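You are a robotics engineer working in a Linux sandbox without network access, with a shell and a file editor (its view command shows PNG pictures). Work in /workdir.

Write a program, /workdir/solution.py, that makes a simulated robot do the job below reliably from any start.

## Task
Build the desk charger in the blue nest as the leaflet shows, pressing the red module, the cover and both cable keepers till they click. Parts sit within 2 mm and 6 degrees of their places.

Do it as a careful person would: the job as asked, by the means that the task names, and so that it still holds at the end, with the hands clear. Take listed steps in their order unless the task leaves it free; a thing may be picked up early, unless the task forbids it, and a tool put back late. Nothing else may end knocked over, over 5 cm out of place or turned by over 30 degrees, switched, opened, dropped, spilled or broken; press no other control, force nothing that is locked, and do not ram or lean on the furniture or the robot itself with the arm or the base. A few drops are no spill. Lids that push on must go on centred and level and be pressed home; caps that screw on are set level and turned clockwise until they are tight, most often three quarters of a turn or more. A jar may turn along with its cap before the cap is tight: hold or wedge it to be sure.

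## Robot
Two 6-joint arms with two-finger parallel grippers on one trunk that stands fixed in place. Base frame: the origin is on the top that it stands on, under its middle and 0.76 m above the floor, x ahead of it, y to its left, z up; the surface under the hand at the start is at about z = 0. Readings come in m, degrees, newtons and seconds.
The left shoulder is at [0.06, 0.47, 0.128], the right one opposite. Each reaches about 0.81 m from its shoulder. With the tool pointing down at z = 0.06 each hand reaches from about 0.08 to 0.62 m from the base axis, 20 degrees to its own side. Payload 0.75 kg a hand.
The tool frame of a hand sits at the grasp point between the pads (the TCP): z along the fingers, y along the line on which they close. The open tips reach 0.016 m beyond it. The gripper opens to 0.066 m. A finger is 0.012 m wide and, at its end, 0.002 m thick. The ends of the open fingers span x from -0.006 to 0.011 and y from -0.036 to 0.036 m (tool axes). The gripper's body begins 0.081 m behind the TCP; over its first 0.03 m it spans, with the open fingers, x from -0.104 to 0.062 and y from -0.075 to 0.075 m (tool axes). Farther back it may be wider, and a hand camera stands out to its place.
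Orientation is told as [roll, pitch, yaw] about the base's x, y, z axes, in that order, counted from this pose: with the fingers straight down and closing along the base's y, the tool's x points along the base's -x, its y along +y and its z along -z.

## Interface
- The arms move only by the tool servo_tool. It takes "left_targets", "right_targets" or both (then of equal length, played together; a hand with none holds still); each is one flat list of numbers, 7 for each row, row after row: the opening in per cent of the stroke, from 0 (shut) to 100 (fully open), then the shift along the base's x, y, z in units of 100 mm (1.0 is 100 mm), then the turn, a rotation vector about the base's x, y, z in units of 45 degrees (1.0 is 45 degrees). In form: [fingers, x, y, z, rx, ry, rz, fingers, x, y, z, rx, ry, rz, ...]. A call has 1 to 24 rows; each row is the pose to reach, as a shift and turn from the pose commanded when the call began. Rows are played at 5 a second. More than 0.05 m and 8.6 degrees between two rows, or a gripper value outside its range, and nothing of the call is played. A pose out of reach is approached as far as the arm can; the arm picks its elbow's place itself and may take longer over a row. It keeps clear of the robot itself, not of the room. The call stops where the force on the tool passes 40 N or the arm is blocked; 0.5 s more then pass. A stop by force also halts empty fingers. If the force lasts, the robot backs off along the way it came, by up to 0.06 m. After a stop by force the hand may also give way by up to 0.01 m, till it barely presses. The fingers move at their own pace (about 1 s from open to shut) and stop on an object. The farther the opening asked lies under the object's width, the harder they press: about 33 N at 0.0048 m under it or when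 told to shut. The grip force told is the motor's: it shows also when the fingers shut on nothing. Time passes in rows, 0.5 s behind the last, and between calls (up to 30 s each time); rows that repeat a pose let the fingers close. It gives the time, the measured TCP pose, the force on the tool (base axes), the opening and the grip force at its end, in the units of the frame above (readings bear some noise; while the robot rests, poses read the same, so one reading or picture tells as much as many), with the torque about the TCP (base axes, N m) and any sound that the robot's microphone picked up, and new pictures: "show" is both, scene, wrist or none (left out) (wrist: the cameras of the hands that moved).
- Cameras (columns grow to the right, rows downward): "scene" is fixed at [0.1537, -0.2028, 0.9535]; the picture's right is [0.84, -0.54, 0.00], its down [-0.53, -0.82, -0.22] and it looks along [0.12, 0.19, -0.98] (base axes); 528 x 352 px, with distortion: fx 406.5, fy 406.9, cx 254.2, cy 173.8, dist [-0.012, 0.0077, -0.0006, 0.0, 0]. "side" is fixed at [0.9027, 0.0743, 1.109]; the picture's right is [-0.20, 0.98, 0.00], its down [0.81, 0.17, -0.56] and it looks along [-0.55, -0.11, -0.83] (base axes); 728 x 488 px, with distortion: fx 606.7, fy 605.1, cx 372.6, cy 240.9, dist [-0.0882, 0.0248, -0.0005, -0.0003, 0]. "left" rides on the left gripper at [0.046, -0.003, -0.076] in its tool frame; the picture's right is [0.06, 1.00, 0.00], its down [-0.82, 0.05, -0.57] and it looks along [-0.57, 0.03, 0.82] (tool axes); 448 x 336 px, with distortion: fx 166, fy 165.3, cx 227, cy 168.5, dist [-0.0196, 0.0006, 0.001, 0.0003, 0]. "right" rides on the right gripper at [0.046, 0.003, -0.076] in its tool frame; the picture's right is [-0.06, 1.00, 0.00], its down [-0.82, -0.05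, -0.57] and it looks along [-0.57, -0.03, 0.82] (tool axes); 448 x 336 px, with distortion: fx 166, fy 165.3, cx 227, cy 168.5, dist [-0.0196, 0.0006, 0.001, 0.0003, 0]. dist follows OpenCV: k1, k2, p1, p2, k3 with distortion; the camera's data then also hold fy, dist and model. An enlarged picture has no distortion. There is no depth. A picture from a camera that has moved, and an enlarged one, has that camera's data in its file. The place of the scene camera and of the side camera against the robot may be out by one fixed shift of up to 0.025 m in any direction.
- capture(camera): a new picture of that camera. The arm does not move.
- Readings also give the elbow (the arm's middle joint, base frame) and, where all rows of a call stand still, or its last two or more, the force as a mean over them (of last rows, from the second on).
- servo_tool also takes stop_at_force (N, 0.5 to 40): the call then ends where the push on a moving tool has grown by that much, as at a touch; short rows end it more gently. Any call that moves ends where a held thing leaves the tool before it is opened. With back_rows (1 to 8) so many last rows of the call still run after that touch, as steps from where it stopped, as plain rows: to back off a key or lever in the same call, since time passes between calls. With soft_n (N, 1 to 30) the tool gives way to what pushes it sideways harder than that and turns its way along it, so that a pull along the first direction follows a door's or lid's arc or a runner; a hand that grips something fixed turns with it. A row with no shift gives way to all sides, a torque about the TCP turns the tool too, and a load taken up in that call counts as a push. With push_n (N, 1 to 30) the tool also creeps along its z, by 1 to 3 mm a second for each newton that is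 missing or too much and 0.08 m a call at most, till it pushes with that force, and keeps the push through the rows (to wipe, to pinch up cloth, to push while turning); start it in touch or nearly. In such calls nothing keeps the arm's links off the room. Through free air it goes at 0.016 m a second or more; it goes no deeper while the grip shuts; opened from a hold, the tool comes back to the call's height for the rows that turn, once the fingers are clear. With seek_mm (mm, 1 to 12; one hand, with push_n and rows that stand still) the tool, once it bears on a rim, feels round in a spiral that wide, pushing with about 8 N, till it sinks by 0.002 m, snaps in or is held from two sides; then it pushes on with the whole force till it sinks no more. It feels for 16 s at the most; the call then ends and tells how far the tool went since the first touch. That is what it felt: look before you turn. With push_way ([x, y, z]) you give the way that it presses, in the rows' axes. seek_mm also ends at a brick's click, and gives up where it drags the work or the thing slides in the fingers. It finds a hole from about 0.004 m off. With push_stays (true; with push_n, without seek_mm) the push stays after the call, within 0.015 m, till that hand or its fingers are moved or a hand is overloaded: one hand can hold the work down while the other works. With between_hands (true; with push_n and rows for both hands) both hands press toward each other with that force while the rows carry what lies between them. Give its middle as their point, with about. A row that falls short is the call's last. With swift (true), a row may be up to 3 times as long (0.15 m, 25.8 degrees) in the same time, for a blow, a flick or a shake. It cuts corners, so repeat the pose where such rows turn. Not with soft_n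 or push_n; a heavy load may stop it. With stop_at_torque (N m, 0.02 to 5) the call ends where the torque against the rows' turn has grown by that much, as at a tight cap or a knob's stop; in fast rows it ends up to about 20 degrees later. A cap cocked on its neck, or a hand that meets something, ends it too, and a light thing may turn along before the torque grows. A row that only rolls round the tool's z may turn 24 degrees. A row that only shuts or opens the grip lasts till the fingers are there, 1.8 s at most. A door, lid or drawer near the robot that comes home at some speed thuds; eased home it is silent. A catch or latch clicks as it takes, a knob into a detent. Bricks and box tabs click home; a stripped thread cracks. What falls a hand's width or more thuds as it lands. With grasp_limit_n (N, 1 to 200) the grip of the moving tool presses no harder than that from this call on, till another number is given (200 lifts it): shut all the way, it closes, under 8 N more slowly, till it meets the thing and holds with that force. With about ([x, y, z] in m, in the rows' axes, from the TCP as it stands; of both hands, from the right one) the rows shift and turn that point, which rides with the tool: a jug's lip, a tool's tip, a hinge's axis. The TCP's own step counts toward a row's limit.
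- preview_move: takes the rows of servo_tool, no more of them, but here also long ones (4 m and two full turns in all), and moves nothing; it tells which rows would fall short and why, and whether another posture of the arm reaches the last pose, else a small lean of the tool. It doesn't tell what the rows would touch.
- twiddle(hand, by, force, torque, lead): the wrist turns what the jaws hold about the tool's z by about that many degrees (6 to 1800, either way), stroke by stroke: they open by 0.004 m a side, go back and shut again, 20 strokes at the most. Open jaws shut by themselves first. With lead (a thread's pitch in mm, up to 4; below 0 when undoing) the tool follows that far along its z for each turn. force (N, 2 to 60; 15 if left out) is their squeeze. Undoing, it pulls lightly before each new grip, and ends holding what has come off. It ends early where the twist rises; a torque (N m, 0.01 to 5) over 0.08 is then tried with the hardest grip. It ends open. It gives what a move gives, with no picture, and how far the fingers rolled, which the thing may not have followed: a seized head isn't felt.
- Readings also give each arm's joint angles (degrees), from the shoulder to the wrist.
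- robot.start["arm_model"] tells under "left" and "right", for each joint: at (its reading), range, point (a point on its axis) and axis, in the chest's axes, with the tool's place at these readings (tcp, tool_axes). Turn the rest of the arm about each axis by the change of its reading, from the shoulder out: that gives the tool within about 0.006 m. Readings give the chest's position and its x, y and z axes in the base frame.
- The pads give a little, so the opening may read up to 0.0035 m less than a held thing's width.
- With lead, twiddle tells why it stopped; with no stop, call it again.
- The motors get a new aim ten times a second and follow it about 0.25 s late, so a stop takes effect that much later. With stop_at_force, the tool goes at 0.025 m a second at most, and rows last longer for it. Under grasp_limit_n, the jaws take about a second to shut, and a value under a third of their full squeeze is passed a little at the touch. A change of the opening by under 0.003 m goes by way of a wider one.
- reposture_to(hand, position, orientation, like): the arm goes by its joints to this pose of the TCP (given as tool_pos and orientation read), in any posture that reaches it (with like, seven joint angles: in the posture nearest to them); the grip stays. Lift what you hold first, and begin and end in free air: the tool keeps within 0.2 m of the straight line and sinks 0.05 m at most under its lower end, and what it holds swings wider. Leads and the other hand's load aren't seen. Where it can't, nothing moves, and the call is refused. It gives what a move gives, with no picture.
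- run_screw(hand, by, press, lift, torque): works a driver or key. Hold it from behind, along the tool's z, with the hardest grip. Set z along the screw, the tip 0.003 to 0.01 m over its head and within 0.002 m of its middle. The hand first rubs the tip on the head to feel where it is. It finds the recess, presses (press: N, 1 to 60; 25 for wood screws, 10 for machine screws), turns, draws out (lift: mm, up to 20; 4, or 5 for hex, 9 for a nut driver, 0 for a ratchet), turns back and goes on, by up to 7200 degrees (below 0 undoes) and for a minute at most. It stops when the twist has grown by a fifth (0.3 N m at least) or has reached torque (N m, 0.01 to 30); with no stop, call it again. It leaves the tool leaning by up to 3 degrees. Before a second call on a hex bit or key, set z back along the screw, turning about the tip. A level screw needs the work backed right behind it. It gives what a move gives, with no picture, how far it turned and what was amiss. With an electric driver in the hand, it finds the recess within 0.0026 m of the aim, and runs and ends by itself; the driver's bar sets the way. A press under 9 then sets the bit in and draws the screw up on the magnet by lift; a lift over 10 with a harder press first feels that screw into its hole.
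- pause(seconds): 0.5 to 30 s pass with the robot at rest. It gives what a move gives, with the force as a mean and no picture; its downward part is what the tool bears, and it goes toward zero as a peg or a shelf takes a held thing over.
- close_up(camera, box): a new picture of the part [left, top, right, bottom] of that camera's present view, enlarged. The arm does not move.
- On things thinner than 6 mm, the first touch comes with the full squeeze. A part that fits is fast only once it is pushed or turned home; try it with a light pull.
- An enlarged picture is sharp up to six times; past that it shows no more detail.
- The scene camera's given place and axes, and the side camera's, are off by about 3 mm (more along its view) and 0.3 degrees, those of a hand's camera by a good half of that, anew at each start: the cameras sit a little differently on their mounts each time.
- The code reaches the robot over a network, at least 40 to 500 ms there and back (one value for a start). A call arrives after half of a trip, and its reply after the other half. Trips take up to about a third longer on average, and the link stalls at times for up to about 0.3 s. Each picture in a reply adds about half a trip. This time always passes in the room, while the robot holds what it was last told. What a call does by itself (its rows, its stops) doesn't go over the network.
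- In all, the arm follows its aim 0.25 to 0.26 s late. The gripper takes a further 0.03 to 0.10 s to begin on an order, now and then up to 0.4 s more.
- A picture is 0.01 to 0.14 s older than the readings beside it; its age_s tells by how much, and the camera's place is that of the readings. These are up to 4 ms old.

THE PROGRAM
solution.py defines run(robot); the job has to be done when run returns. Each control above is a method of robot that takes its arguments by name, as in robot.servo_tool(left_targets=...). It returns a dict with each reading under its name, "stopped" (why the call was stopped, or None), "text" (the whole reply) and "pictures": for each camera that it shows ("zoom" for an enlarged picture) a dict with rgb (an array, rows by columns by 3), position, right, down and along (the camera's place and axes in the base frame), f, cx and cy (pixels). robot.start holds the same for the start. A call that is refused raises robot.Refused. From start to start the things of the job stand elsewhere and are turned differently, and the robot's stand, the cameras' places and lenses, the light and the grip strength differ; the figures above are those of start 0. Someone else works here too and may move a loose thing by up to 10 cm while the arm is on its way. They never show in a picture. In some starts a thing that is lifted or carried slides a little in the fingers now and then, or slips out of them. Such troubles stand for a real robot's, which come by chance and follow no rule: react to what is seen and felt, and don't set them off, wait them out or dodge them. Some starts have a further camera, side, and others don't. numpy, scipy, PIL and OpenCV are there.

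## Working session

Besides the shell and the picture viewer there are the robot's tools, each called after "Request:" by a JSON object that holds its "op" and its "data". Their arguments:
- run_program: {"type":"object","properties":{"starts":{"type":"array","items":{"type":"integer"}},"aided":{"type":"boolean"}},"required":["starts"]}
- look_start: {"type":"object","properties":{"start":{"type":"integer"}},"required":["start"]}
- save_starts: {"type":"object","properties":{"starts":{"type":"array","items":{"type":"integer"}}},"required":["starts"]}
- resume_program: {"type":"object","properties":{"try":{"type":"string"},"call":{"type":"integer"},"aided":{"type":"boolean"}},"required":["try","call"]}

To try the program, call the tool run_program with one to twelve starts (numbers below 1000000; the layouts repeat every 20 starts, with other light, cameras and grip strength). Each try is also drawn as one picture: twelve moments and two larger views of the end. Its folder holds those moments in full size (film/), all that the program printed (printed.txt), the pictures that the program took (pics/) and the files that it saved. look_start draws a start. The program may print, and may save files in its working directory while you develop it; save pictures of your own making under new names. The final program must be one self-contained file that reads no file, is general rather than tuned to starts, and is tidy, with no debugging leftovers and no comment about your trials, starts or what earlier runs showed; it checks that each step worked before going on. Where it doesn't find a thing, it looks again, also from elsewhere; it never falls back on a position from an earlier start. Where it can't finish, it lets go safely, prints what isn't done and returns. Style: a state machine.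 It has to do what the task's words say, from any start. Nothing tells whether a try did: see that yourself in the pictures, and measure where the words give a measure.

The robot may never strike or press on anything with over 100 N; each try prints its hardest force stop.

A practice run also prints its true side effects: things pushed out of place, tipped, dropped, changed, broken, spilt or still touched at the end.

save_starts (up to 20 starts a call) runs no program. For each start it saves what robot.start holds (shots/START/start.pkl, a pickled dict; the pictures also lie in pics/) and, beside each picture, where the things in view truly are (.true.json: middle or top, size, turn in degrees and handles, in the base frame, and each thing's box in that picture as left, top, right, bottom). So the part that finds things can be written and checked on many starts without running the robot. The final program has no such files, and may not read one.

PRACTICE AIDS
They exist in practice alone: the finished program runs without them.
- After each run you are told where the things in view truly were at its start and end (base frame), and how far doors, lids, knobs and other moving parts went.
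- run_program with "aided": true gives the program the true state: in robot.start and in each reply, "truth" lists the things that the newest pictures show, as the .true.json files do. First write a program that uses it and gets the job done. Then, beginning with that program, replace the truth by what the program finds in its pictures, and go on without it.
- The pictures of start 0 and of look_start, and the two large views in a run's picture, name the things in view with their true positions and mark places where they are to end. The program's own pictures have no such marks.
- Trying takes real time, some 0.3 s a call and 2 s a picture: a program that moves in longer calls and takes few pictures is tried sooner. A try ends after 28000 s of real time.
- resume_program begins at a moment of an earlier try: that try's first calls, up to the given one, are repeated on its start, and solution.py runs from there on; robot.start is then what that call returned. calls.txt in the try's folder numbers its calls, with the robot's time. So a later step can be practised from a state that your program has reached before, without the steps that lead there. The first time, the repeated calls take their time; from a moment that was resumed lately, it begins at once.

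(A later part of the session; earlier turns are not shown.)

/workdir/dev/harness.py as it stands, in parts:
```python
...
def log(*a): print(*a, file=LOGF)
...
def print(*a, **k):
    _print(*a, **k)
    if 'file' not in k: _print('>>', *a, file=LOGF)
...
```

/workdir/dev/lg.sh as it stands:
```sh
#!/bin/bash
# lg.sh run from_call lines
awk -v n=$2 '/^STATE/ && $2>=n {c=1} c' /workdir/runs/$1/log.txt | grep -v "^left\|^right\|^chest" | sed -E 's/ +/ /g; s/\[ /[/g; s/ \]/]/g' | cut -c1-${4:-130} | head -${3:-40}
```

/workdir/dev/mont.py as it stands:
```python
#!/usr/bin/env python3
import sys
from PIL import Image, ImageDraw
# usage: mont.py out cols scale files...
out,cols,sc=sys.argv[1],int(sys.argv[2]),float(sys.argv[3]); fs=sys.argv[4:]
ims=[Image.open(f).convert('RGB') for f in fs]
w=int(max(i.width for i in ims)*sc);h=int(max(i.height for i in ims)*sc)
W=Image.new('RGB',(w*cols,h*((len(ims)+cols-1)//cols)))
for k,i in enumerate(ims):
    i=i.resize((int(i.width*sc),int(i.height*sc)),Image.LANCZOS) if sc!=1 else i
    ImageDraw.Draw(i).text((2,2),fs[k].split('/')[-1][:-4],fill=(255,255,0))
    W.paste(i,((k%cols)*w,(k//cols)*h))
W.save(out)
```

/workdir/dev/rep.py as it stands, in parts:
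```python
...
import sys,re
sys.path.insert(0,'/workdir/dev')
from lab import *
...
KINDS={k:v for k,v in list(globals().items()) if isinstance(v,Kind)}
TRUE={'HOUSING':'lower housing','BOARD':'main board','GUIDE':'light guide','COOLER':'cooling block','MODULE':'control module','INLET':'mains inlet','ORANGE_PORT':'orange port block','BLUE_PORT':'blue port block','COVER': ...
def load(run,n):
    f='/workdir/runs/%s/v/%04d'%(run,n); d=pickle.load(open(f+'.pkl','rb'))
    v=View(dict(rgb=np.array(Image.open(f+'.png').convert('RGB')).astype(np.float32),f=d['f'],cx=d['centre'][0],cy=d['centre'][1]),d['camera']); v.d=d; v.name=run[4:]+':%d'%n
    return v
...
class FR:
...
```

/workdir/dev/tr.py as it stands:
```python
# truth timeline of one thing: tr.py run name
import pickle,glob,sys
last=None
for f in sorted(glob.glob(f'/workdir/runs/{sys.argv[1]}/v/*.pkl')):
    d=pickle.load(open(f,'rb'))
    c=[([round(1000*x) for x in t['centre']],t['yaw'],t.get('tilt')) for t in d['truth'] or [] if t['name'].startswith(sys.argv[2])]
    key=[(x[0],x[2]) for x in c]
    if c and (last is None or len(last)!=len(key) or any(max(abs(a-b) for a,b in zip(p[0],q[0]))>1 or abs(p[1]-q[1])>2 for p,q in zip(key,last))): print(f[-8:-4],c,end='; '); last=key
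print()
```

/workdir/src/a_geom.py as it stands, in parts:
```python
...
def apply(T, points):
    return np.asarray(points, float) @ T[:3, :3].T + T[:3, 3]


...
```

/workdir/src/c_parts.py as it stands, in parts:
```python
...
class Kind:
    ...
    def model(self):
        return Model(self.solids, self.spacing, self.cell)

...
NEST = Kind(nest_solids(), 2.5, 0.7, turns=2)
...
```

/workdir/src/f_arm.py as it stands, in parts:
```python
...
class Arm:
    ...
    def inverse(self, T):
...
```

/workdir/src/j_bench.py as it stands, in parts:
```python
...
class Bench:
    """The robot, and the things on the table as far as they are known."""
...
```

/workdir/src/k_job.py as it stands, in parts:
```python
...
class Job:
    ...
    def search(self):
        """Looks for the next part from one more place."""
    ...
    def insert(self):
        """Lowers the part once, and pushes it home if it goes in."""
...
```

```bash
cd /workdir; cat > dev/sink.py <<'EOF'
import sys,re,glob,numpy as np,collections
def vec(s): return np.array([float(x) for x in s.split()])
res=collections.defaultdict(list)
for f in sorted(glob.glob(f'runs/{sys.argv[1]}/log.txt')):
    hist=[]; st=''
    for l in open(f):
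        if l.startswith('STATE'):
            w=l.split()
            if (w[-3]=='check' or 'put_down' in st) and len(hist)>=3 and 'mv' in hist[-2][0]:
                a=vec(re.search(r'\[(.*?)\]',hist[-3][0]).group(1)); m=re.findall(r'\[(.*?)\]',hist[-2][0]); b=vec(m[0])-vec(m[1])-(0,0,12)
                res['put' if 'put_down' in st else ' '.join(w[2:-3])].append((np.linalg.norm((b-a)[:2]),(b-a)[2]))
            st=l
        elif re.match(r'\s+(mv|bear)',l): hist.append((l,))
for k,v in res.items():
    v=np.array(v); print('%-20s'%k,len(v),'side',np.percentile(v[:,0],[50,90,100]).round(1),'dz',np.percentile(v[:,1],[0,10,50,100]).round(1))
EOF
python dev/sink.py '02[78]*'; grep -n "^>>" runs/028_start224/log.txt | cut -c1-80; for t in light cooling control mains assembly lower; do python dev/tr.py 028_start224 $t; done
```

```text
put                  79 side [0.6 1.9 4.1] dz [-1.9 -0.5  0.   4.2]
lower housing        24 side [0.7 1.6 4.1] dz [-6.4 -3.1 -0.2  0.6]
main board           24 side [1.  2.5 3.5] dz [-7.6 -3.7 -0.1  0.2]
light guide          26 side [0.7 1.7 2.8] dz [-4.8 -3.8 -0.   0.5]
cooling block        23 side [1.6 2.7 3.8] dz [-6.3 -5.4 -3.6  0.8]
red module           23 side [0.5 1.8 2.5] dz [-4.5 -1.5 -0.1  0.3]
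mains inlet          22 side [0.6 2.6 4.1] dz [-6.4 -5.1 -0.2  0.2]
orange port block    22 side [0.6 1.9 3.9] dz [-5.6 -3.7 -0.1  0.4]
blue port block      22 side [1.  2.7 3. ] dz [-6.9 -4.2 -0.4  0.3]
top cover            21 side [0.4 1.2 4.1] dz [-7.5 -0.4  0.1  1.9]
first cable keeper   20 side [0.6 1.2 2.1] dz [-2.4 -0.9 -0.   1. ]
second cable keeper  20 side [0.7 1.2 1.7] dz [-1.9 -0.2 -0.   0.4]
214:>> light guide: its place is not where it was
324:>> cooling block: its place is not where it was
573:>> cooling block: it does not go in
757:>> red module: it is not in the fingers as it should be
869:>> mains inlet: the nest is not where it was
972:>> mains inlet: it is nowhere to be seen
1031:>> mains inlet: the nest is not where it was
1175:>> orange port block: its place is not where it was
1574:>> The charger is built.
1575:>> END done 11 calls 1106 t=2014 real=4036 cpu=390
0020 [([278, 137, 16], 123.0, 2)]; 0123 [([278, 134, 53], 125.0, 4)]; 0125 [([211, -28, 67], -165.0, 2)]; 0127 [([198, -23, 45], -163.0, 3)]; 0146 [([199, -21, 41], -163.0, 0)]; 0149 [([200, -22, 64], -163.0, 2)]; 0152 [([280, 140, 45], 126.0, 0)]; 0174 [([262, 138, 6], 101.0, 90)]; 0191 [([261, 137, 44], 101.0, 90)]; 0194 [([207, -19, 67], 110.0, 1)]; 0196 [([209, -20, 43], 110.0, 1)]; 0201 [([209, -20, 36], 110.0, 0)]; 0487 [([207, -20, 36], 109.0, 4)]; 0494 [([208, -20, 36], 109.0, 0)]; 
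0020 [([388, -55, 17], -63.0, 90)]; 0226 [([387, -54, 46], -143.0, 90)]; 0229 [([195, -30, 61], -160.0, 1)]; 0233 [([388, -54, 40], -170.0, 90)]; 0254 [([389, -54, 17], -56.0, 90)]; 0272 [([387, -54, 46], -179.0, 90)]; 0276 [([184, -33, 62], 21.0, 0)]; 0278 [([183, -35, 39], 21.0, 5)]; 0286 [([184, -33, 37], 21.0, 4)]; 0298 [([182, -31, 64], 20.0, 4)]; 0300 [([183, -31, 40], 20.0, 5)]; 0310 [([182, -31, 37], 20.0, 6)]; 0322 [([184, -31, 64], 20.0, 4)]; 0324 [([182, -31, 41], 20.0, 6)]; 0333 [([182, -30, 37], 20.0, 7)]; 0346 [([182, -30, 63], 20.0, 5)]; 0348 [([182, -31, 42], 20.0, 7)]; 0357 [([181, -30, 37], 20.0, 7)]; 0371 [([387, -52, 44], -22.0, 95)]; 0392 [([389, -52, 17], -64.0, 90)]; 0409 [([388, -52, 46], -175.0, 89)]; 0412 [([183, -33, 61], -160.0, 1)]; 0414 [([185, -33, 40], -160.0, 0)]; 0419 [([185, -33, 33], -160.0, 0)]; 0487 [([183, -34, 32], -160.0, 0)]; 0494 [([181, -35, 33], -160.0, 10)]; 0498 [([183, -32, 33], -160.0, 0)]; 0977 [([183, -34, 33], -160.0, 0)]; 
0020 [([225, 91, 3], -155.0, 90)]; 0441 [([225, 91, 37], -47.0, 90)]; 0443 [([221, 106, 30], -176.0, 88)]; 0450 [([223, 108, 3], 180.0, 90)]; 0460 [([222, 108, 37], -107.0, 90)]; 0463 [([186, -32, 66], -161.0, 1)]; 0465 [([188, -34, 56], -161.0, 0)]; 0476 [([188, -35, 56], -161.0, 4)]; 0487 [([193, -30, 47], -155.0, 83)]; 0494 [([189, -30, 46], 19.0, 102)]; 0498 [([208, 109, 21], 180.0, 13)]; 0520 [([219, 106, 3], 179.0, 90)]; 0535 [([221, 106, 37], 158.0, 89)]; 0538 [([197, -25, 64], 20.0, 2)]; 0540 [([196, -27, 41], 20.0, 2)]; 0549 [([197, -28, 35], 19.0, 0)]; 1100 [([195, -28, 35], 20.0, 0)]; 
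0020 [([346, 147, 23], -65.0, 0)]; 0817 [([349, 145, 57], -65.0, 1)]; 0819 [([136, -49, 73], 20.0, 1)]; 0821 [([140, -49, 51], 20.0, 1)]; 0832 [([139, -50, 32], 20.0, 0)]; 
0020 [([184, -33, 11], -160.0, 0)]; 
0020 [([457, 90, 20], -90.0, 0)]; 0042 [([458, 89, 50], -90.0, 0)]; 0045 [([184, -32, 73], 20.0, 0)]; 0047 [([168, 16, 72], 20.0, 0)]; 0049 [([199, -78, 74], 20.0, 0)]; 0052 [([185, -33, 34], 20.0, 1)]; 0058 [([184, -32, 26], 20.0, 1)]; 0146 [([185, -34, 26], 20.0, 0)]; 0319 [([184, -32, 26], 20.0, 0)]; 0494 [([184, -34, 26], 20.0, 0)]; 
```

```bash
cd /workdir; bash dev/lg.sh 028_start224 96 118 140 | grep -v " mv " ; R=runs/028_start224/v; python dev/mont.py /tmp/m.png 4 0.85 $R/0123o.png $R/0125o.png $R/0127o.png $R/0146o.png $R/0229o.png $R/0278o.png $R/0463o.png $R/0465o.png
```

```text
STATE 96 main board insert t=186 real=409
 misfit [-0.52 -0.04 4.37 -0.14 0.04 -0.23]
 bear 3 [180. -44.1 44.44] F [-3.2 -6. 6.7]
 track 0101 BOARD OK sup [0.56 0.56] inn [0. -0.28 0.12 -0.35 0.36 -0.01] z 1.0
 track 0101 NEST OK sup [0.66 0.66] inn [-0.21 0.45 0.18 0.19 0.22 0.06] z 2.4
 track 0101 HOUSING OK sup [0.56] inn [-0.12 0.04 -0.16 -0.44 -0.15 -0.03] z 1.6
 misfit [0.62 0.16 -0.31 -0.34 0.34 -0.15]
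STATE 104 main board check t=200 real=438
 track 0106 NEST OK sup [0.78 0.78] inn [0.26 -1. -0.14 -0.3 0.53 0.07] z 2.9
 track 0106 HOUSING OK sup [0.59] inn [0.14 -0.5 0.29 -0.46 -0.06 -0.01] z 1.7
 track 0106 BOARD OK sup [0.63 0.63] inn [0.09 -0.3 0.25 0.08 -0.16 -0.06] z 0.5
 track 0108 HOUSING OK sup [0.53 0.53] inn [0.31 1.64 0.92 1.3 0.02 0.09] z 3.4
 track 0108 NEST OK sup [0.76] inn [-0.38 -0.77 -0.84 0.03 -0.09 -0.09] z 3.0
 track 0108 BOARD OK sup [0.58 0.58] inn [0.11 0.33 0.12 -0.18 -0.45 0.09] z 1.3
 misfit [0.56 0.16 -0.36 -0.45 0.03 -0.24]
STATE 108 main board accept t=206 real=451
STATE 108 light guide find t=206 real=451
 adopt 0114 GUIDE [286.81 143.72 16.01] yaw 8.1 tilt 1.7 sup [0.75 0.74] z [16.89 16.77]
 misfit [71.98 166.09 -19.78 0.32 -1.78 4.73]
STATE 114 light guide choose t=224 real=477
 plan 0.09 left w 12 final lean 2/0 tip [0. 0. 11.] goal [224.69 -26.29 20.3]
STATE 114 light guide pick t=224 real=477
 track 0116 GUIDE OK sup [0.73 0.73] inn [-0.13 0.28 0.63 0.14 -0.32 1.97] z 1.2
 track 0123 GUIDE OK sup [0.48 0.52] inn [-1.76 -1.38 -3.8 1.02 -3.79 -2.44] z 1.8
STATE 123 light guide carry t=240 real=500
STATE 124 light guide align t=243 real=506
 track 0125 GUIDE OK sup [0.49 0.5] inn [0.02 0.48 0.73 -0.09 -0.45 0.31] z 1.0
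 track 0125 NEST OK sup [0.5 0.73] inn [-4.12 10.96 0.19 -0.69 0.34 2.09] z 4.3
 track 0125 BOARD NO sup [0.15] inn [0.34 1.58 0.96 1.72 0.71 -0.24] z -1.0
 track 0125 HOUSING NO sup [0.39] inn [-0.97 -0.06 0.95 0.13 0.29 0.09] z -1.0
 track 0127 GUIDE OK sup [0.47 0.47] inn [0. -0.18 -0.51 0.34 0.06 1.49] z 0.9
 track 0127 BOARD NO sup [0.12 0.11] inn [0.89 -0.19 0.04 0.24 0.8 0.66] z 4.6
 track 0127 NEST OK sup [0.53 0.53] inn [2.73 0.72 -2.63 0.6 0.46 -0.07] z 3.7
 track 0127 HOUSING OK sup [0.48] inn [-0.73 0.01 0.95 0.73 0.05 0.19] z 2.5
STATE 127 light guide insert t=246 real=515
 misfit [-2.58 -0.4 7.17 -0.29 0.73 -0.12]
STATE 130 light guide insert t=252 real=527
 misfit [-1.5 -0.2 7.38 -0.19 0.75 -0.03]
STATE 133 light guide insert t=257 real=538
 misfit [-0.58 -0.68 7.09 -0.26 0.63 0.08]
 track 0137 GUIDE OK sup [0.48 0.49] inn [-0.2 0.03 -0.17 0.6 0.79 1.57] z 0.7
 track 0137 NEST OK sup [0.54 0.53] inn [2.23 0.79 -1.66 0.53 -0.06 -0.09] z 2.3
 track 0137 BOARD NO sup [0.14] inn [-0.33 1.77 2.29 1.2 0.87 -2.95] z -1.0
 track 0137 HOUSING OK sup [0.47] inn [1.14 -0.84 -0.3 -0.33 0.06 -0.05] z 3.7
 misfit [0.49 1.07 7.56 -0.02 0.23 0.1]
STATE 137 light guide insert t=262 real=552
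 misfit [0.88 0.21 3.56 -0.12 0.34 0.07]
STATE 140 light guide insert t=268 real=564
 misfit [0.73 0.09 3.14 -0.09 0.24 0.08]
STATE 143 light guide insert t=273 real=575
 misfit [0.06 -0.03 3.03 -0.07 0.14 -0.02]
 track 0146 GUIDE OK sup [0.44 0.46] inn [-0.32 0.87 0.18 2.84 1.12 -0.83] z 2.1
 track 0146 NEST OK sup [0.57 0.58] inn [2.8 1.45 -2.46 0.23 0.94 -0.28] z 3.6
 track 0146 HOUSING OK sup [0.5] inn [-0.74 0.26 0.41 0.55 -0.02 0.18] z 1.8
 track 0146 BOARD NO sup [0.16] inn [0.11 -0.09 0.21 0.76 0.35 0.87] z -1.0
 misfit [1.26 0.44 3.57 0.61 -1.7 0.04]
STATE 147 light guide align t=279 real=592
 track 0149 GUIDE OK sup [0.51 0.5] inn [-0.15 0.49 0.11 1.51 0.33 -0.21] z 1.4
 track 0149 NEST NO sup [0.44 0.45] inn [1.49 0.31 0.58 -1.86 -0.74 0.12] z 6.0
>> light guide: its place is not where it was
STATE 149 light guide recover t=281 real=596
STATE 150 light guide carry t=284 real=601
STATE 151 light guide put_down t=287 real=606
 track 0152 GUIDE OK sup [0.41 0.44] inn [0.03 0. -0.55 0.59 -0.43 -1.81] z 1.2
STATE 157 light guide review t=296 real=621
 track top TRAY OK sup [0.71] inn [-0.03 1.16 3.95 0.18 -0.09 0.12] z 1.8
 nest [193.73 -30.02 10.47] moved [9.73 3.19 -0.02 -0.02 -0.01 -0.26]
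 lose GUIDE [286. 145. 14.]
 lose INLET [419. 207. 12.]
 enter GUIDE [272. 142. 4.] yaw 174 tilt 95
 enter INLET [421. 206. 10.] yaw -117 tilt 174
 nest [193.88 -28.97 10.49] moved [0.15 1.05 0.01 0. -0. 0.05]
STATE 174 light guide inspect t=317 real=663
```

View /tmp/m.png

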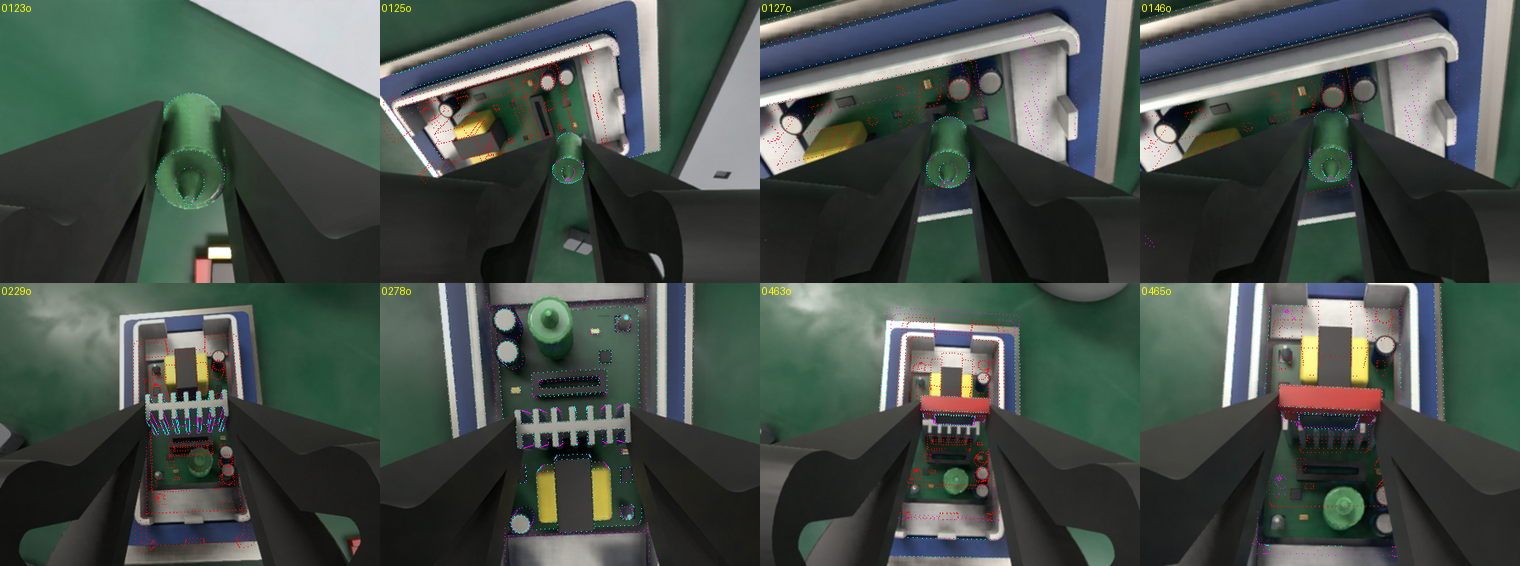

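```bash
cd /workdir; bash dev/lg.sh 028_start224 0 125 140 | grep -v " mv \|enter\|misfit\|bear"
```

```text
STATE 6 lower housing survey t=13 real=17
 nest [192.49 -18.14 10.5] moved [-2.26 2.35 0. -0. -0. 0.01]
 track 0021 FM OK sup [0.73] inn [0.12 0.92 0.38 -0.26 0.21 0.17] z 1.1
 track 0021 FP OK sup [0.77] inn [-0.08 -0.37 -0.69 -0.2 0.07 0.46] z 1.6
 track 0023 NEST OK sup [0.69] inn [-0.89 -0.86 -0.39 0.66 0.63 -0.44] z 2.4
 track 0025 NEST OK sup [0.77] inn [0.26 0.14 1.91 0.64 0.78 -0.11] z 3.0
 track 0028 NEST OK sup [0.86] inn [1.31 -1.34 1.05 0.2 -0.3 0.03] z 2.5
 track 0030 TRAY OK sup [0.81] inn [-2.62 -1.89 -1.5 0.7 0.92 -0.37] z 3.6
STATE 30 lower housing find t=39 real=164
 adopt 0034 HOUSING [465. 97.06 17.38] yaw -89.9 tilt 1.0 sup [0.74 0.73] z [17.88 17.6]
STATE 34 lower housing choose t=71 real=201
 plan 0.23 left w 58 final lean 1/0 tip [-0. 0. 8.5] goal [195.94 -28.23 16.03]
STATE 34 lower housing pick t=71 real=204
 track 0036 HOUSING OK sup [0.71 0.71] inn [2.47 0.38 0.46 -0.2 -0.8 0.32] z 2.8
 track 0042 HOUSING OK sup [0.62 0.62] inn [-0.01 -1.3 -0.01 -0.18 -0.49 -0.03] z 2.6
STATE 42 lower housing carry t=87 real=232
STATE 44 lower housing align t=96 real=248
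 track 0045 HOUSING OK sup [0.63 0.62] inn [0.13 0.03 0.05 -0.1 0.04 0.07] z 0.7
 track 0045 NEST OK sup [0.78 0.78] inn [-0.17 0.92 -0.24 0.24 0.08 -0.07] z 1.3
 track 0047 HOUSING OK sup [0.63 0.62] inn [0.08 0.03 -0.02 -0.09 0. 0.04] z 0.6
 track 0047 NEST OK sup [0.75 0.75] inn [-0.18 -0.49 0.66 -0.83 -0.19 -0.2] z 2.2
 track 0049 HOUSING OK sup [0.63 0.63] inn [0.03 0.03 -0.05 -0.06 0.03 0.03] z 0.5
 track 0049 NEST OK sup [0.73 0.74] inn [-0. 0.47 0.31 0.05 0.3 0.06] z 1.2
 track 0052 HOUSING OK sup [0.63 0.63] inn [0.04 0.01 -0.07 -0.14 -0.04 -0.02] z 0.6
 track 0052 NEST OK sup [0.8 0.8] inn [-0.36 -0.61 0.73 -0.12 0.2 -0.14] z 2.2
STATE 52 lower housing insert t=106 real=272
 track 0058 HOUSING OK sup [0.63 0.63] inn [0.07 0.04 -0.03 0.13 -0.01 0.02] z 0.3
 track 0058 NEST OK sup [0.84 0.84] inn [-0.48 0.35 -0.08 -0.15 0.1 -0.12] z 2.6
STATE 61 lower housing check t=121 real=296
 track 0063 NEST OK sup [0.89 0.89] inn [0.16 0.8 -0.83 0.11 0.21 0.04] z 2.5
 track 0063 HOUSING OK sup [0.69 0.69] inn [0.47 0.1 -0.15 0.24 0.39 -0.02] z 0.8
 track 0065 NEST OK sup [0.61 0.61] inn [-0.55 -0.66 0.73 -0.39 0. 0.12] z 2.0
 track 0065 HOUSING OK sup [0.72 0.72] inn [-0.68 0.47 0.05 0.85 0.42 -0.05] z 2.7
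STATE 65 lower housing accept t=126 real=306
STATE 65 main board find t=126 real=306
 nest [194.24 -49.64 10.5] moved [-1.61 -21.86 -0.03 0.01 -0.01 2.72]
 track 0070 FM OK sup [0.84] inn [-2.05 0.15 -0.24 0.07 -0.08 -0.52] z 1.7
 track 0070 FP OK sup [0.91] inn [-0.24 -0.36 0.27 0.18 0. 0.16] z 1.2
 track 0072 NEST OK sup [0.58] inn [-0.09 4.43 1.25 -0.82 -0.85 0.34] z 4.0
 track 0074 NEST OK sup [0.83] inn [-1.05 1.34 1.63 0.11 0.38 0.04] z 2.1
 track 0077 NEST OK sup [0.72] inn [1.11 -1.69 1.25 -0.53 -0.59 -0.24] z 3.8
 track 0079 TRAY NO sup [0.94] inn [5.95 -18.84 1.61 0.22 -0.6 -0.84] z 5.5
 adopt 0083 BOARD [481.62 -180.48 22.92] yaw -178.8 tilt 0.2 sup [0.66 0.64] z [23.49 22.93]
STATE 83 main board choose t=161 real=359
 plan 0.00 right w 21.700000000000003 final lean 0/0 tip [-21. -0. 5.] goal [200.87 -39.74 22.88]
STATE 83 main board pick t=161 real=360
 track 0085 BOARD OK sup [0.66 0.66] inn [-0.27 -0.16 0.97 0.07 0.01 -0.11] z 1.3
 track 0091 BOARD OK sup [0.67 0.67] inn [-0.01 -0.86 -0.05 -0.43 0.37 -0.01] z 1.6
STATE 91 main board carry t=176 real=386
STATE 93 main board align t=184 real=401
 track 0094 BOARD OK sup [0.63 0.63] inn [0.02 0.1 -0.3 0.09 -0.14 -0.02] z 0.8
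 track 0094 NEST OK sup [0.81 0.81] inn [0.32 2.07 0.67 0.41 0.29 0.11] z 2.8
 track 0094 HOUSING OK sup [0.61] inn [0.13 0.04 0.4 -0.02 -0.31 -0.11] z 1.2
 track 0096 BOARD OK sup [0.67 0.67] inn [-0.09 0.17 -0.14 0.2 -0.05 0.1] z 1.1
 track 0096 NEST OK sup [0.69 0.69] inn [0.08 0.06 0.23 0. 0.37 0.1] z 1.5
 track 0096 HOUSING OK sup [0.55] inn [0.05 -0.34 -0.14 -0.74 -0.13 0.] z 2.3
STATE 96 main board insert t=186 real=409
 track 0101 BOARD OK sup [0.56 0.56] inn [0. -0.28 0.12 -0.35 0.36 -0.01] z 1.0
 track 0101 NEST OK sup [0.66 0.66] inn [-0.21 0.45 0.18 0.19 0.22 0.06] z 2.4
 track 0101 HOUSING OK sup [0.56] inn [-0.12 0.04 -0.16 -0.44 -0.15 -0.03] z 1.6
```

```bash
cd /workdir; cat > /tmp/a.py <<'EOF'
import sys,re,glob,numpy as np,collections
def vec(s): return np.array([float(x) for x in s.split()])
R=collections.defaultdict(list); low=[]
for f in sorted(glob.glob('runs/02[678]*/log.txt')):
    run=f.split('/')[1]
    for l in open(f):
        if l.startswith('STATE'): st=l.split()
        m=re.match(r'\s+track (\w+) (\w+) (OK|NO) sup \[(.*?)\] inn \[(.*?)\] z (.*)',l)
        if m and m.group(2) in('NEST','HOUSING','BOARD','COVER','TRAY'):
            s=vec(m.group(4)).max(); k=m.group(2)
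            if k=='TRAY' and (m.group(3)=='NO' or float(m.group(6))>4): print(run,l.strip()[:120])
            if run not in('028_start224','028_start229','027_start213'):
                R[k].append(s)
                if s<0.33 and k!='TRAY': low.append('%s:%s %s %.2f %s'%(run[1:3]+run[9:],m.group(1),k[:4],s,st[-4][:3]+'.'+st[-3]))
        m=re.match(r'\s+nest \[.*?\] moved \[(.*?)\]',l)
        if m and np.linalg.norm(vec(m.group(1))[:2])>6 and int(st[1])>6: print(run,st[1],l.strip()[:100])
for k,v in R.items(): print(k,len(v),np.percentile(v,[0,0.5,1,5,50]).round(2))
print('; '.join(low))
EOF
python /tmp/a.py; for r in runs/0[12]*; do [ -d $r/v ] && python dev/tr.py $(basename $r) assembly | awk -v r=$r -F';' 'NF>2{print r, $0}'; done | cut -c1-200
```

```text
026_start144 30 nest [196.86 -15.38  10.5 ] moved [ 7.49 22.55  0.03 -0.    0.    1.03]
026_start149 track 0086 TRAY NO sup [0.98] inn [-0.07 -3.8   2.29 -0.32 -0.37  0.12] z 4.6
026_start158 123 nest [183.14  41.55  10.49] moved [  1.88 -14.84   0.05   0.01  -0.     1.5 ]
027_start200 track 0030 TRAY OK sup [0.86] inn [-4.17  2.46  2.46  0.58 -0.55  0.27] z 4.3
027_start203 track 0150 TRAY OK sup [0.98] inn [ 1.49  2.55  3.23 -0.17 -0.41  0.06] z 4.3
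027_start204 30 nest [194.07 -18.05  10.5 ] moved [ 2.87 20.32  0.02  0.   -0.    1.62]
027_start204 track 0044 TRAY OK sup [0.83] inn [ 3.56 13.36 -0.86  0.6  -0.15 -0.16] z 4.1
027_start208 track 0030 TRAY NO sup [0.84] inn [ 0.19 -0.34  3.47 -0.71 -0.17 -0.07] z 4.9
027_start211 68 nest [156.64  70.34  10.5 ] moved [ -2.16 -12.79   0.05   0.01  -0.    -3.11]
027_start212 track 0078 TRAY NO sup [0.9] inn [-0.68 -0.19 -1.2  -1.22 -0.47  0.74] z 6.0
027_start216 track 0138 TRAY NO sup [0.98] inn [ 2.18  0.81  4.22  0.2  -0.56  0.22] z 6.6
028_start204 30 nest [194.1  -18.11  10.5 ] moved [ 3.15 20.41  0.01  0.   -0.    1.6 ]
028_start204 track 0044 TRAY OK sup [0.83] inn [ 3.97 13.11 -1.06  0.61 -0.07 -0.08] z 4.1
028_start224 65 nest [194.24 -49.64  10.5 ] moved [ -1.61 -21.86  -0.03   0.01  -0.01   2.72]
028_start224 track 0079 TRAY NO sup [0.94] inn [  5.95 -18.84   1.61   0.22  -0.6   -0.84] z 5.5
028_start224 157 nest [193.73 -30.02  10.47] moved [ 9.73  3.19 -0.02 -0.02 -0.01 -0.26]
028_start224 238 nest [185.53 -34.01  10.48] moved [-9.79 -4.54  0.01  0.01  0.    0.19]
028_start224 376 nest [194.5  -30.    10.47] moved [10.87  3.95 -0.02 -0.   -0.01 -0.14]
028_start224 376 nest [184.16 -35.52  10.49] moved [-10.34  -5.51   0.02   0.01   0.01   0.12]
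028_start224 503 nest [194.72 -30.37  10.47] moved [ 9.88  4.17  0.   -0.02 -0.01 -0.07]
028_start224 894 nest [184.78 -34.81  10.47] moved [-10.07  -4.85  -0.04   0.02  -0.01   0.18]
028_start229 track 0079 TRAY OK sup [0.98] inn [-0.83 -3.37  2.2  -0.16 -0.1   0.  ] z 4.4
028_start231 70 nest [193.53  48.21  10.49] moved [ -0.88 -19.72   0.05   0.     0.    -3.18]
028_start231 70 nest [178.15  48.38  10.49] moved [-13.17   0.89  -0.     0.     0.     4.68]
028_start231 70 nest [184.9   44.09  10.5 ] moved [ 6.75 -4.29  0.01 -0.    0.    0.52]
028_start231 track 0090 TRAY NO sup [0.97] inn [-12.24 -16.34  -1.22  -2.62   0.43   2.46] z 7.9
028_start237 track top TRAY NO sup [0.68] inn [ 2.73 -0.18  0.8  -0.76  1.79 -0.45] z 9.3
NEST 1925 [0.06 0.46 0.53 0.62 0.8 ]
TRAY 144 [0.61 0.61 0.61 0.63 0.79]
HOUSING 1607 [0.01 0.17 0.32 0.48 0.65]
COVER 807 [0.58 0.62 0.64 0.71 0.8 ]
BOARD 981 [0.13 0.23 0.31 0.41 0.55]
26143:0392 HOUS 0.15 cov.align; 26143:0394 HOUS 0.17 cov.align; 26143:0451 HOUS 0.16 cov.align; 26143:0453 HOUS 0.12 cov.align; 26143:0505 HOUS 0.16 cov.align; 26143:0507 HOUS 0.15 cov.align; 26143:0575 HOUS 0.30 cov.align; 26143:0577 HOUS 0.21 cov.align; 26143:0645 HOUS 0.17 cov.align; 26143:0647 HOUS 0.13 cov.align; 26149:0330 NEST 0.25 cov.align; 27200:0495 BOAR 0.32 cov.align; 27203:0387 NEST 0.26 cov.align; 27203:0389 BOAR 0.30 cov.align; 27207:0406 HOUS 0.32 blo.insert; 27208:0367 HOUS 0.32 blo.align; 27208:0410 BOAR 0.19 cov.align; 27211:0027 NEST 0.06 hou.survey; 27211:0306 BOAR 0.13 blo.align; 27211:0306 HOUS 0.01 blo.align; 27211:0306 NEST 0.07 blo.align; 27216:0477 HOUS 0.30 kee.inspect; 28204:0421 BOAR 0.31 cov.align; 28221:0553 HOUS 0.27 cov.check; 28222:0400 BOAR 0.31 cov.align; 28225:0035 HOUS 0.08 hou.pick; 28226:0394 BOAR 0.20 cov.align; 28231:0077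 NEST 0.32 boa.find; 28231:0376 HOUS 0.32 blo.align; 28231:0385 HOUS 0.23 blo.insert; 28231:0414 BOAR 0.27 cov.align; 28231:0468 NEST 0.31 cov.align; 28231:0470 BOAR 0.23 cov.align; 28231:0528 BOAR 0.21 cov.align; 28231:0584 BOAR 0.20 cov.align; 28233:0414 BOAR 0.29 cov.align; 28237:0520 HOUS 0.24 kee.check
runs/015_start3 0010 [([170, -93, 11], 160.0, 0)]; 0190 [([158, -121, 11], 151.0, 0)]; 
runs/027_start211 0019 [([195, 67, 11], 174.0, 0)]; 0027 [([159, 81, 11], 174.0, 0)]; 
```

```bash
cd /workdir; export OMP_NUM_THREADS=1 OPENBLAS_NUM_THREADS=1; cat > /tmp/a.py <<'EOF'
import sys; sys.path.insert(0,'/workdir/dev')
from rep import *
b=Bench(FR); A={a.side:a for a in b.arms}; E=[]
for d in sorted(glob.glob('/workdir/runs/02[78]_*')):
    got={}; nest=None
    for f in sorted(glob.glob(d+'/v/*.pkl')):
        v=pickle.load(open(f,'rb')); got.setdefault(v['side'],[]).append(A[v['side']].inverse(v['tool'])-v['q'])
        t=[t for t in v['truth'] or [] if t['name']=='assembly nest']
        if t: nest=apply(v['things'][1][1],NEST.model.middle)-np.array(t[0]['centre'])*1000
    s=os.path.basename(d)[1:].replace('_start',':')
    for k in ('left','right'):
        if k in got and len(got[k])>8:
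            e=np.median(got[k][len(got[k])//2:],0); E.append(e); s+=' %s%s'%(k[0],np.round(e,1))
    print(re.sub(' +',' ',s),'nest',None if nest is None else nest[:2].round(0))
E=np.array(E); print(E.mean(0),E.std(0),np.abs(E).max(0))
EOF
python /tmp/a.py; tail -12 runs/027_start211/log.txt | cut -c1-150
```

```text
27:200 l[ 0.1 0.1 -0.2 1. 0.5 2.6] r[ 0.1 0.3 -0.7 0.6 -0.6 -2.7] nest [3. 1.]
27:203 l[ 0.5 -0.6 0.1 -2.4 0.2 -0.4] r[-0.2 -0.3 0.5 0.7 0.3 -5.2] nest [-3. -1.]
27:204 l[-0.8 1. -0.9 1.7 -1. 0.5] r[ 1.4 0.8 -0.9 -4.4 -0.2 5. ] nest [ 4. -1.]
27:207 l[-0.6 0. -0. 3.4 2.5 -2.2] r[ 0.5 0.1 0.1 0.5 -0.6 0.4] nest [-3.  3.]
27:208 l[ 0.1 -0.1 -0.2 0. 1.6 1.3] r[ 0.4 -0.3 0.2 -0. -0.1 3.3] nest [-4. -0.]
27:210 l[-0.9 0.3 -0.1 2.7 -0.4 0.2] r[-0.4 0. -0. 1.1 -0. 1.4] nest [1. 2.]
27:211 l[-0.9 0.2 -0.1 1.7 0. -2.6] r[-0.1 0.3 0.2 -0.6 1.2 -0.6] nest [-1.  0.]
27:212 l[-0.4 -0. -0. 1.5 0.4 -1.6] r[ 0.1 -0.1 -0.2 -0.9 1. -1.7] nest [-2.  1.]
27:213 l[-0.1 -0.2 -0.1 0.9 2. 0.1] r[-1.1 -0.5 0.5 3.4 1.2 1.2] nest [-4.  2.]
27:214 l[-1.4 0.4 -0.1 4.6 0.8 -0.6] r[ 0.7 0.4 -0.8 -0.6 0.4 0.1] nest [-3.  3.]
27:216 l[-2.4 0.5 -0.7 5.1 -2.7 -2.3] r[-0.9 -0.2 -0.9 1.2 0. -3.4] nest [6. 2.]
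27:218 l[ 1.2 -0.2 -0. -3.8 0. -2.3] r[ 0.1 0.2 -0.4 -1.1 1.2 1.8] nest [-0. -2.]
28:204 l[-0.9 1. -0.9 1.7 -1. 0.6] r[ 1.3 0.7 -0.8 -4.4 -0.3 5.1] nest [ 4. -1.]
28:221 l[ 1.1 -0.3 0.2 -2.4 0.4 -1.4] r[-0.2 0. 0.6 0.5 -0.7 -0.7] nest [0. 0.]
28:222 l[ 0.8 0. 0.1 -3.2 -0.9 1.2] r[-0.2 -0. 0.8 -1.5 0.5 -3.1] nest [-1. -4.]
28:224 l[-0. 0.9 -0.7 1.5 -0.9 0.7] r[ 1.8 0.3 -0.3 -4.4 -0.3 4.6] nest [10.  2.]
28:225 l[ 1.2 -0.4 0.3 -3.5 1.1 -3.1] r[ 0.1 -0.2 0.2 -0.1 0.4 -1.3] nest [-2. -1.]
28:226 l[ 0.4 -0.2 0.7 0.6 0.1 -0.7] nest [-0.  2.]
28:229 l[-0.2 0. 0.5 0.5 -1. 2.2] r[-1.3 -0.4 0. 3. 0.4 1.3] nest [1. 2.]
28:231 l[-0.8 0.1 -0.1 1.6 0.1 -2.6] r[-0.1 0.3 -0. -0.4 1.3 -0.7] nest [-1.  0.]
28:233 l[-0.2 -0.2 0. 0.9 2.1 0. ] r[-1.1 -0.4 0.4 3.5 1.2 1.4] nest [-6.  3.]
28:235 l[-0.7 -0.3 0.5 0.7 -1.3 -0.2] r[-0.9 -0.4 0.1 1.2 1.7 0.6] nest [-1. -0.]
28:237 l[-0.4 0.2 0.4 2.9 0.9 0. ] r[ 0.6 0.3 -0.4 0.4 -1.2 -4.1] nest [1. 4.]
28:239 l[ 0.4 -0.4 -0.1 -0.8 0.4 1.7] r[ 0. -0.5 0.2 0.8 -1. 3.3] nest [ 1. -0.]
[-0.09  0.05 -0.06  0.32  0.2  -0.05] [0.82 0.39 0.46 2.25 1.02 2.29] [2.39 1.03 0.95 5.11 2.65 5.17]
     mv 1233 r free to [156.41 -35.84  43.89] miss [ 0.58  1.34 -0.52] F [ 0.   1.9 -0.8] w 39.0
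STATE 1233 cooling block find t=3187 real=3395
     mv 1234 r free to [153.2  -52.18  66.07] miss [0.06 0.63 0.34] F [ 0.2  1.2 -1.1] w 66.0
     mv 1236 r free to [143.72 -33.41  67.29] miss [ 0.61 -0.26  0.73] F [-1.4 -8.  -1.6] w 66.0
   adopt 1237 COOLER [150.09 -38.08   4.91] yaw 16.2 tilt 90.4 sup [0.84 0.82] z [4.68 5.19]
   misfit [ -6.02 120.85 -28.95   5.03 -90.4    4.76]
STATE 1237 cooling block choose t=3193 real=3402
STATE 1237 cooling block give_up t=3193 real=3402
STATE 1237 cooling block finish t=3193 real=3402
     mv 1239 r free to [-107.78 -370.87  202.08] miss [ 0.09 -0.68  3.2 ] F [0.7 1.5 0.7] w 66.0
>> Not fitted: cooling block, red module, mains inlet, orange port block, blue port block, top cover, first cable keeper, second cable keeper
>> END done 3 calls 1239 t=3202 real=3407 cpu=215
```

```bash
cd /workdir; ls; wc -l src/*.py; ls runs | tail -30
```

```text
bak
dev
pics
runs
shots
solution.py
src
start0
   100 src/a_geom.py
   187 src/b_model.py
   150 src/c_parts.py
   248 src/d_fit.py
   208 src/e_find.py
   210 src/f_arm.py
   194 src/g_belief.py
   270 src/h_plan.py
   385 src/j_bench.py
   471 src/k_job.py
  2423 total
026_start144
026_start145
026_start147
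026_start149
026_start153
026_start158
027_start200
027_start203
027_start204
027_start207
027_start208
027_start210
027_start211
027_start212
027_start213
027_start214
027_start216
027_start218
028_start204
028_start221
028_start222
028_start224
028_start225
028_start226
028_start229
028_start231
028_start233
028_start235
028_start237
028_start239
```

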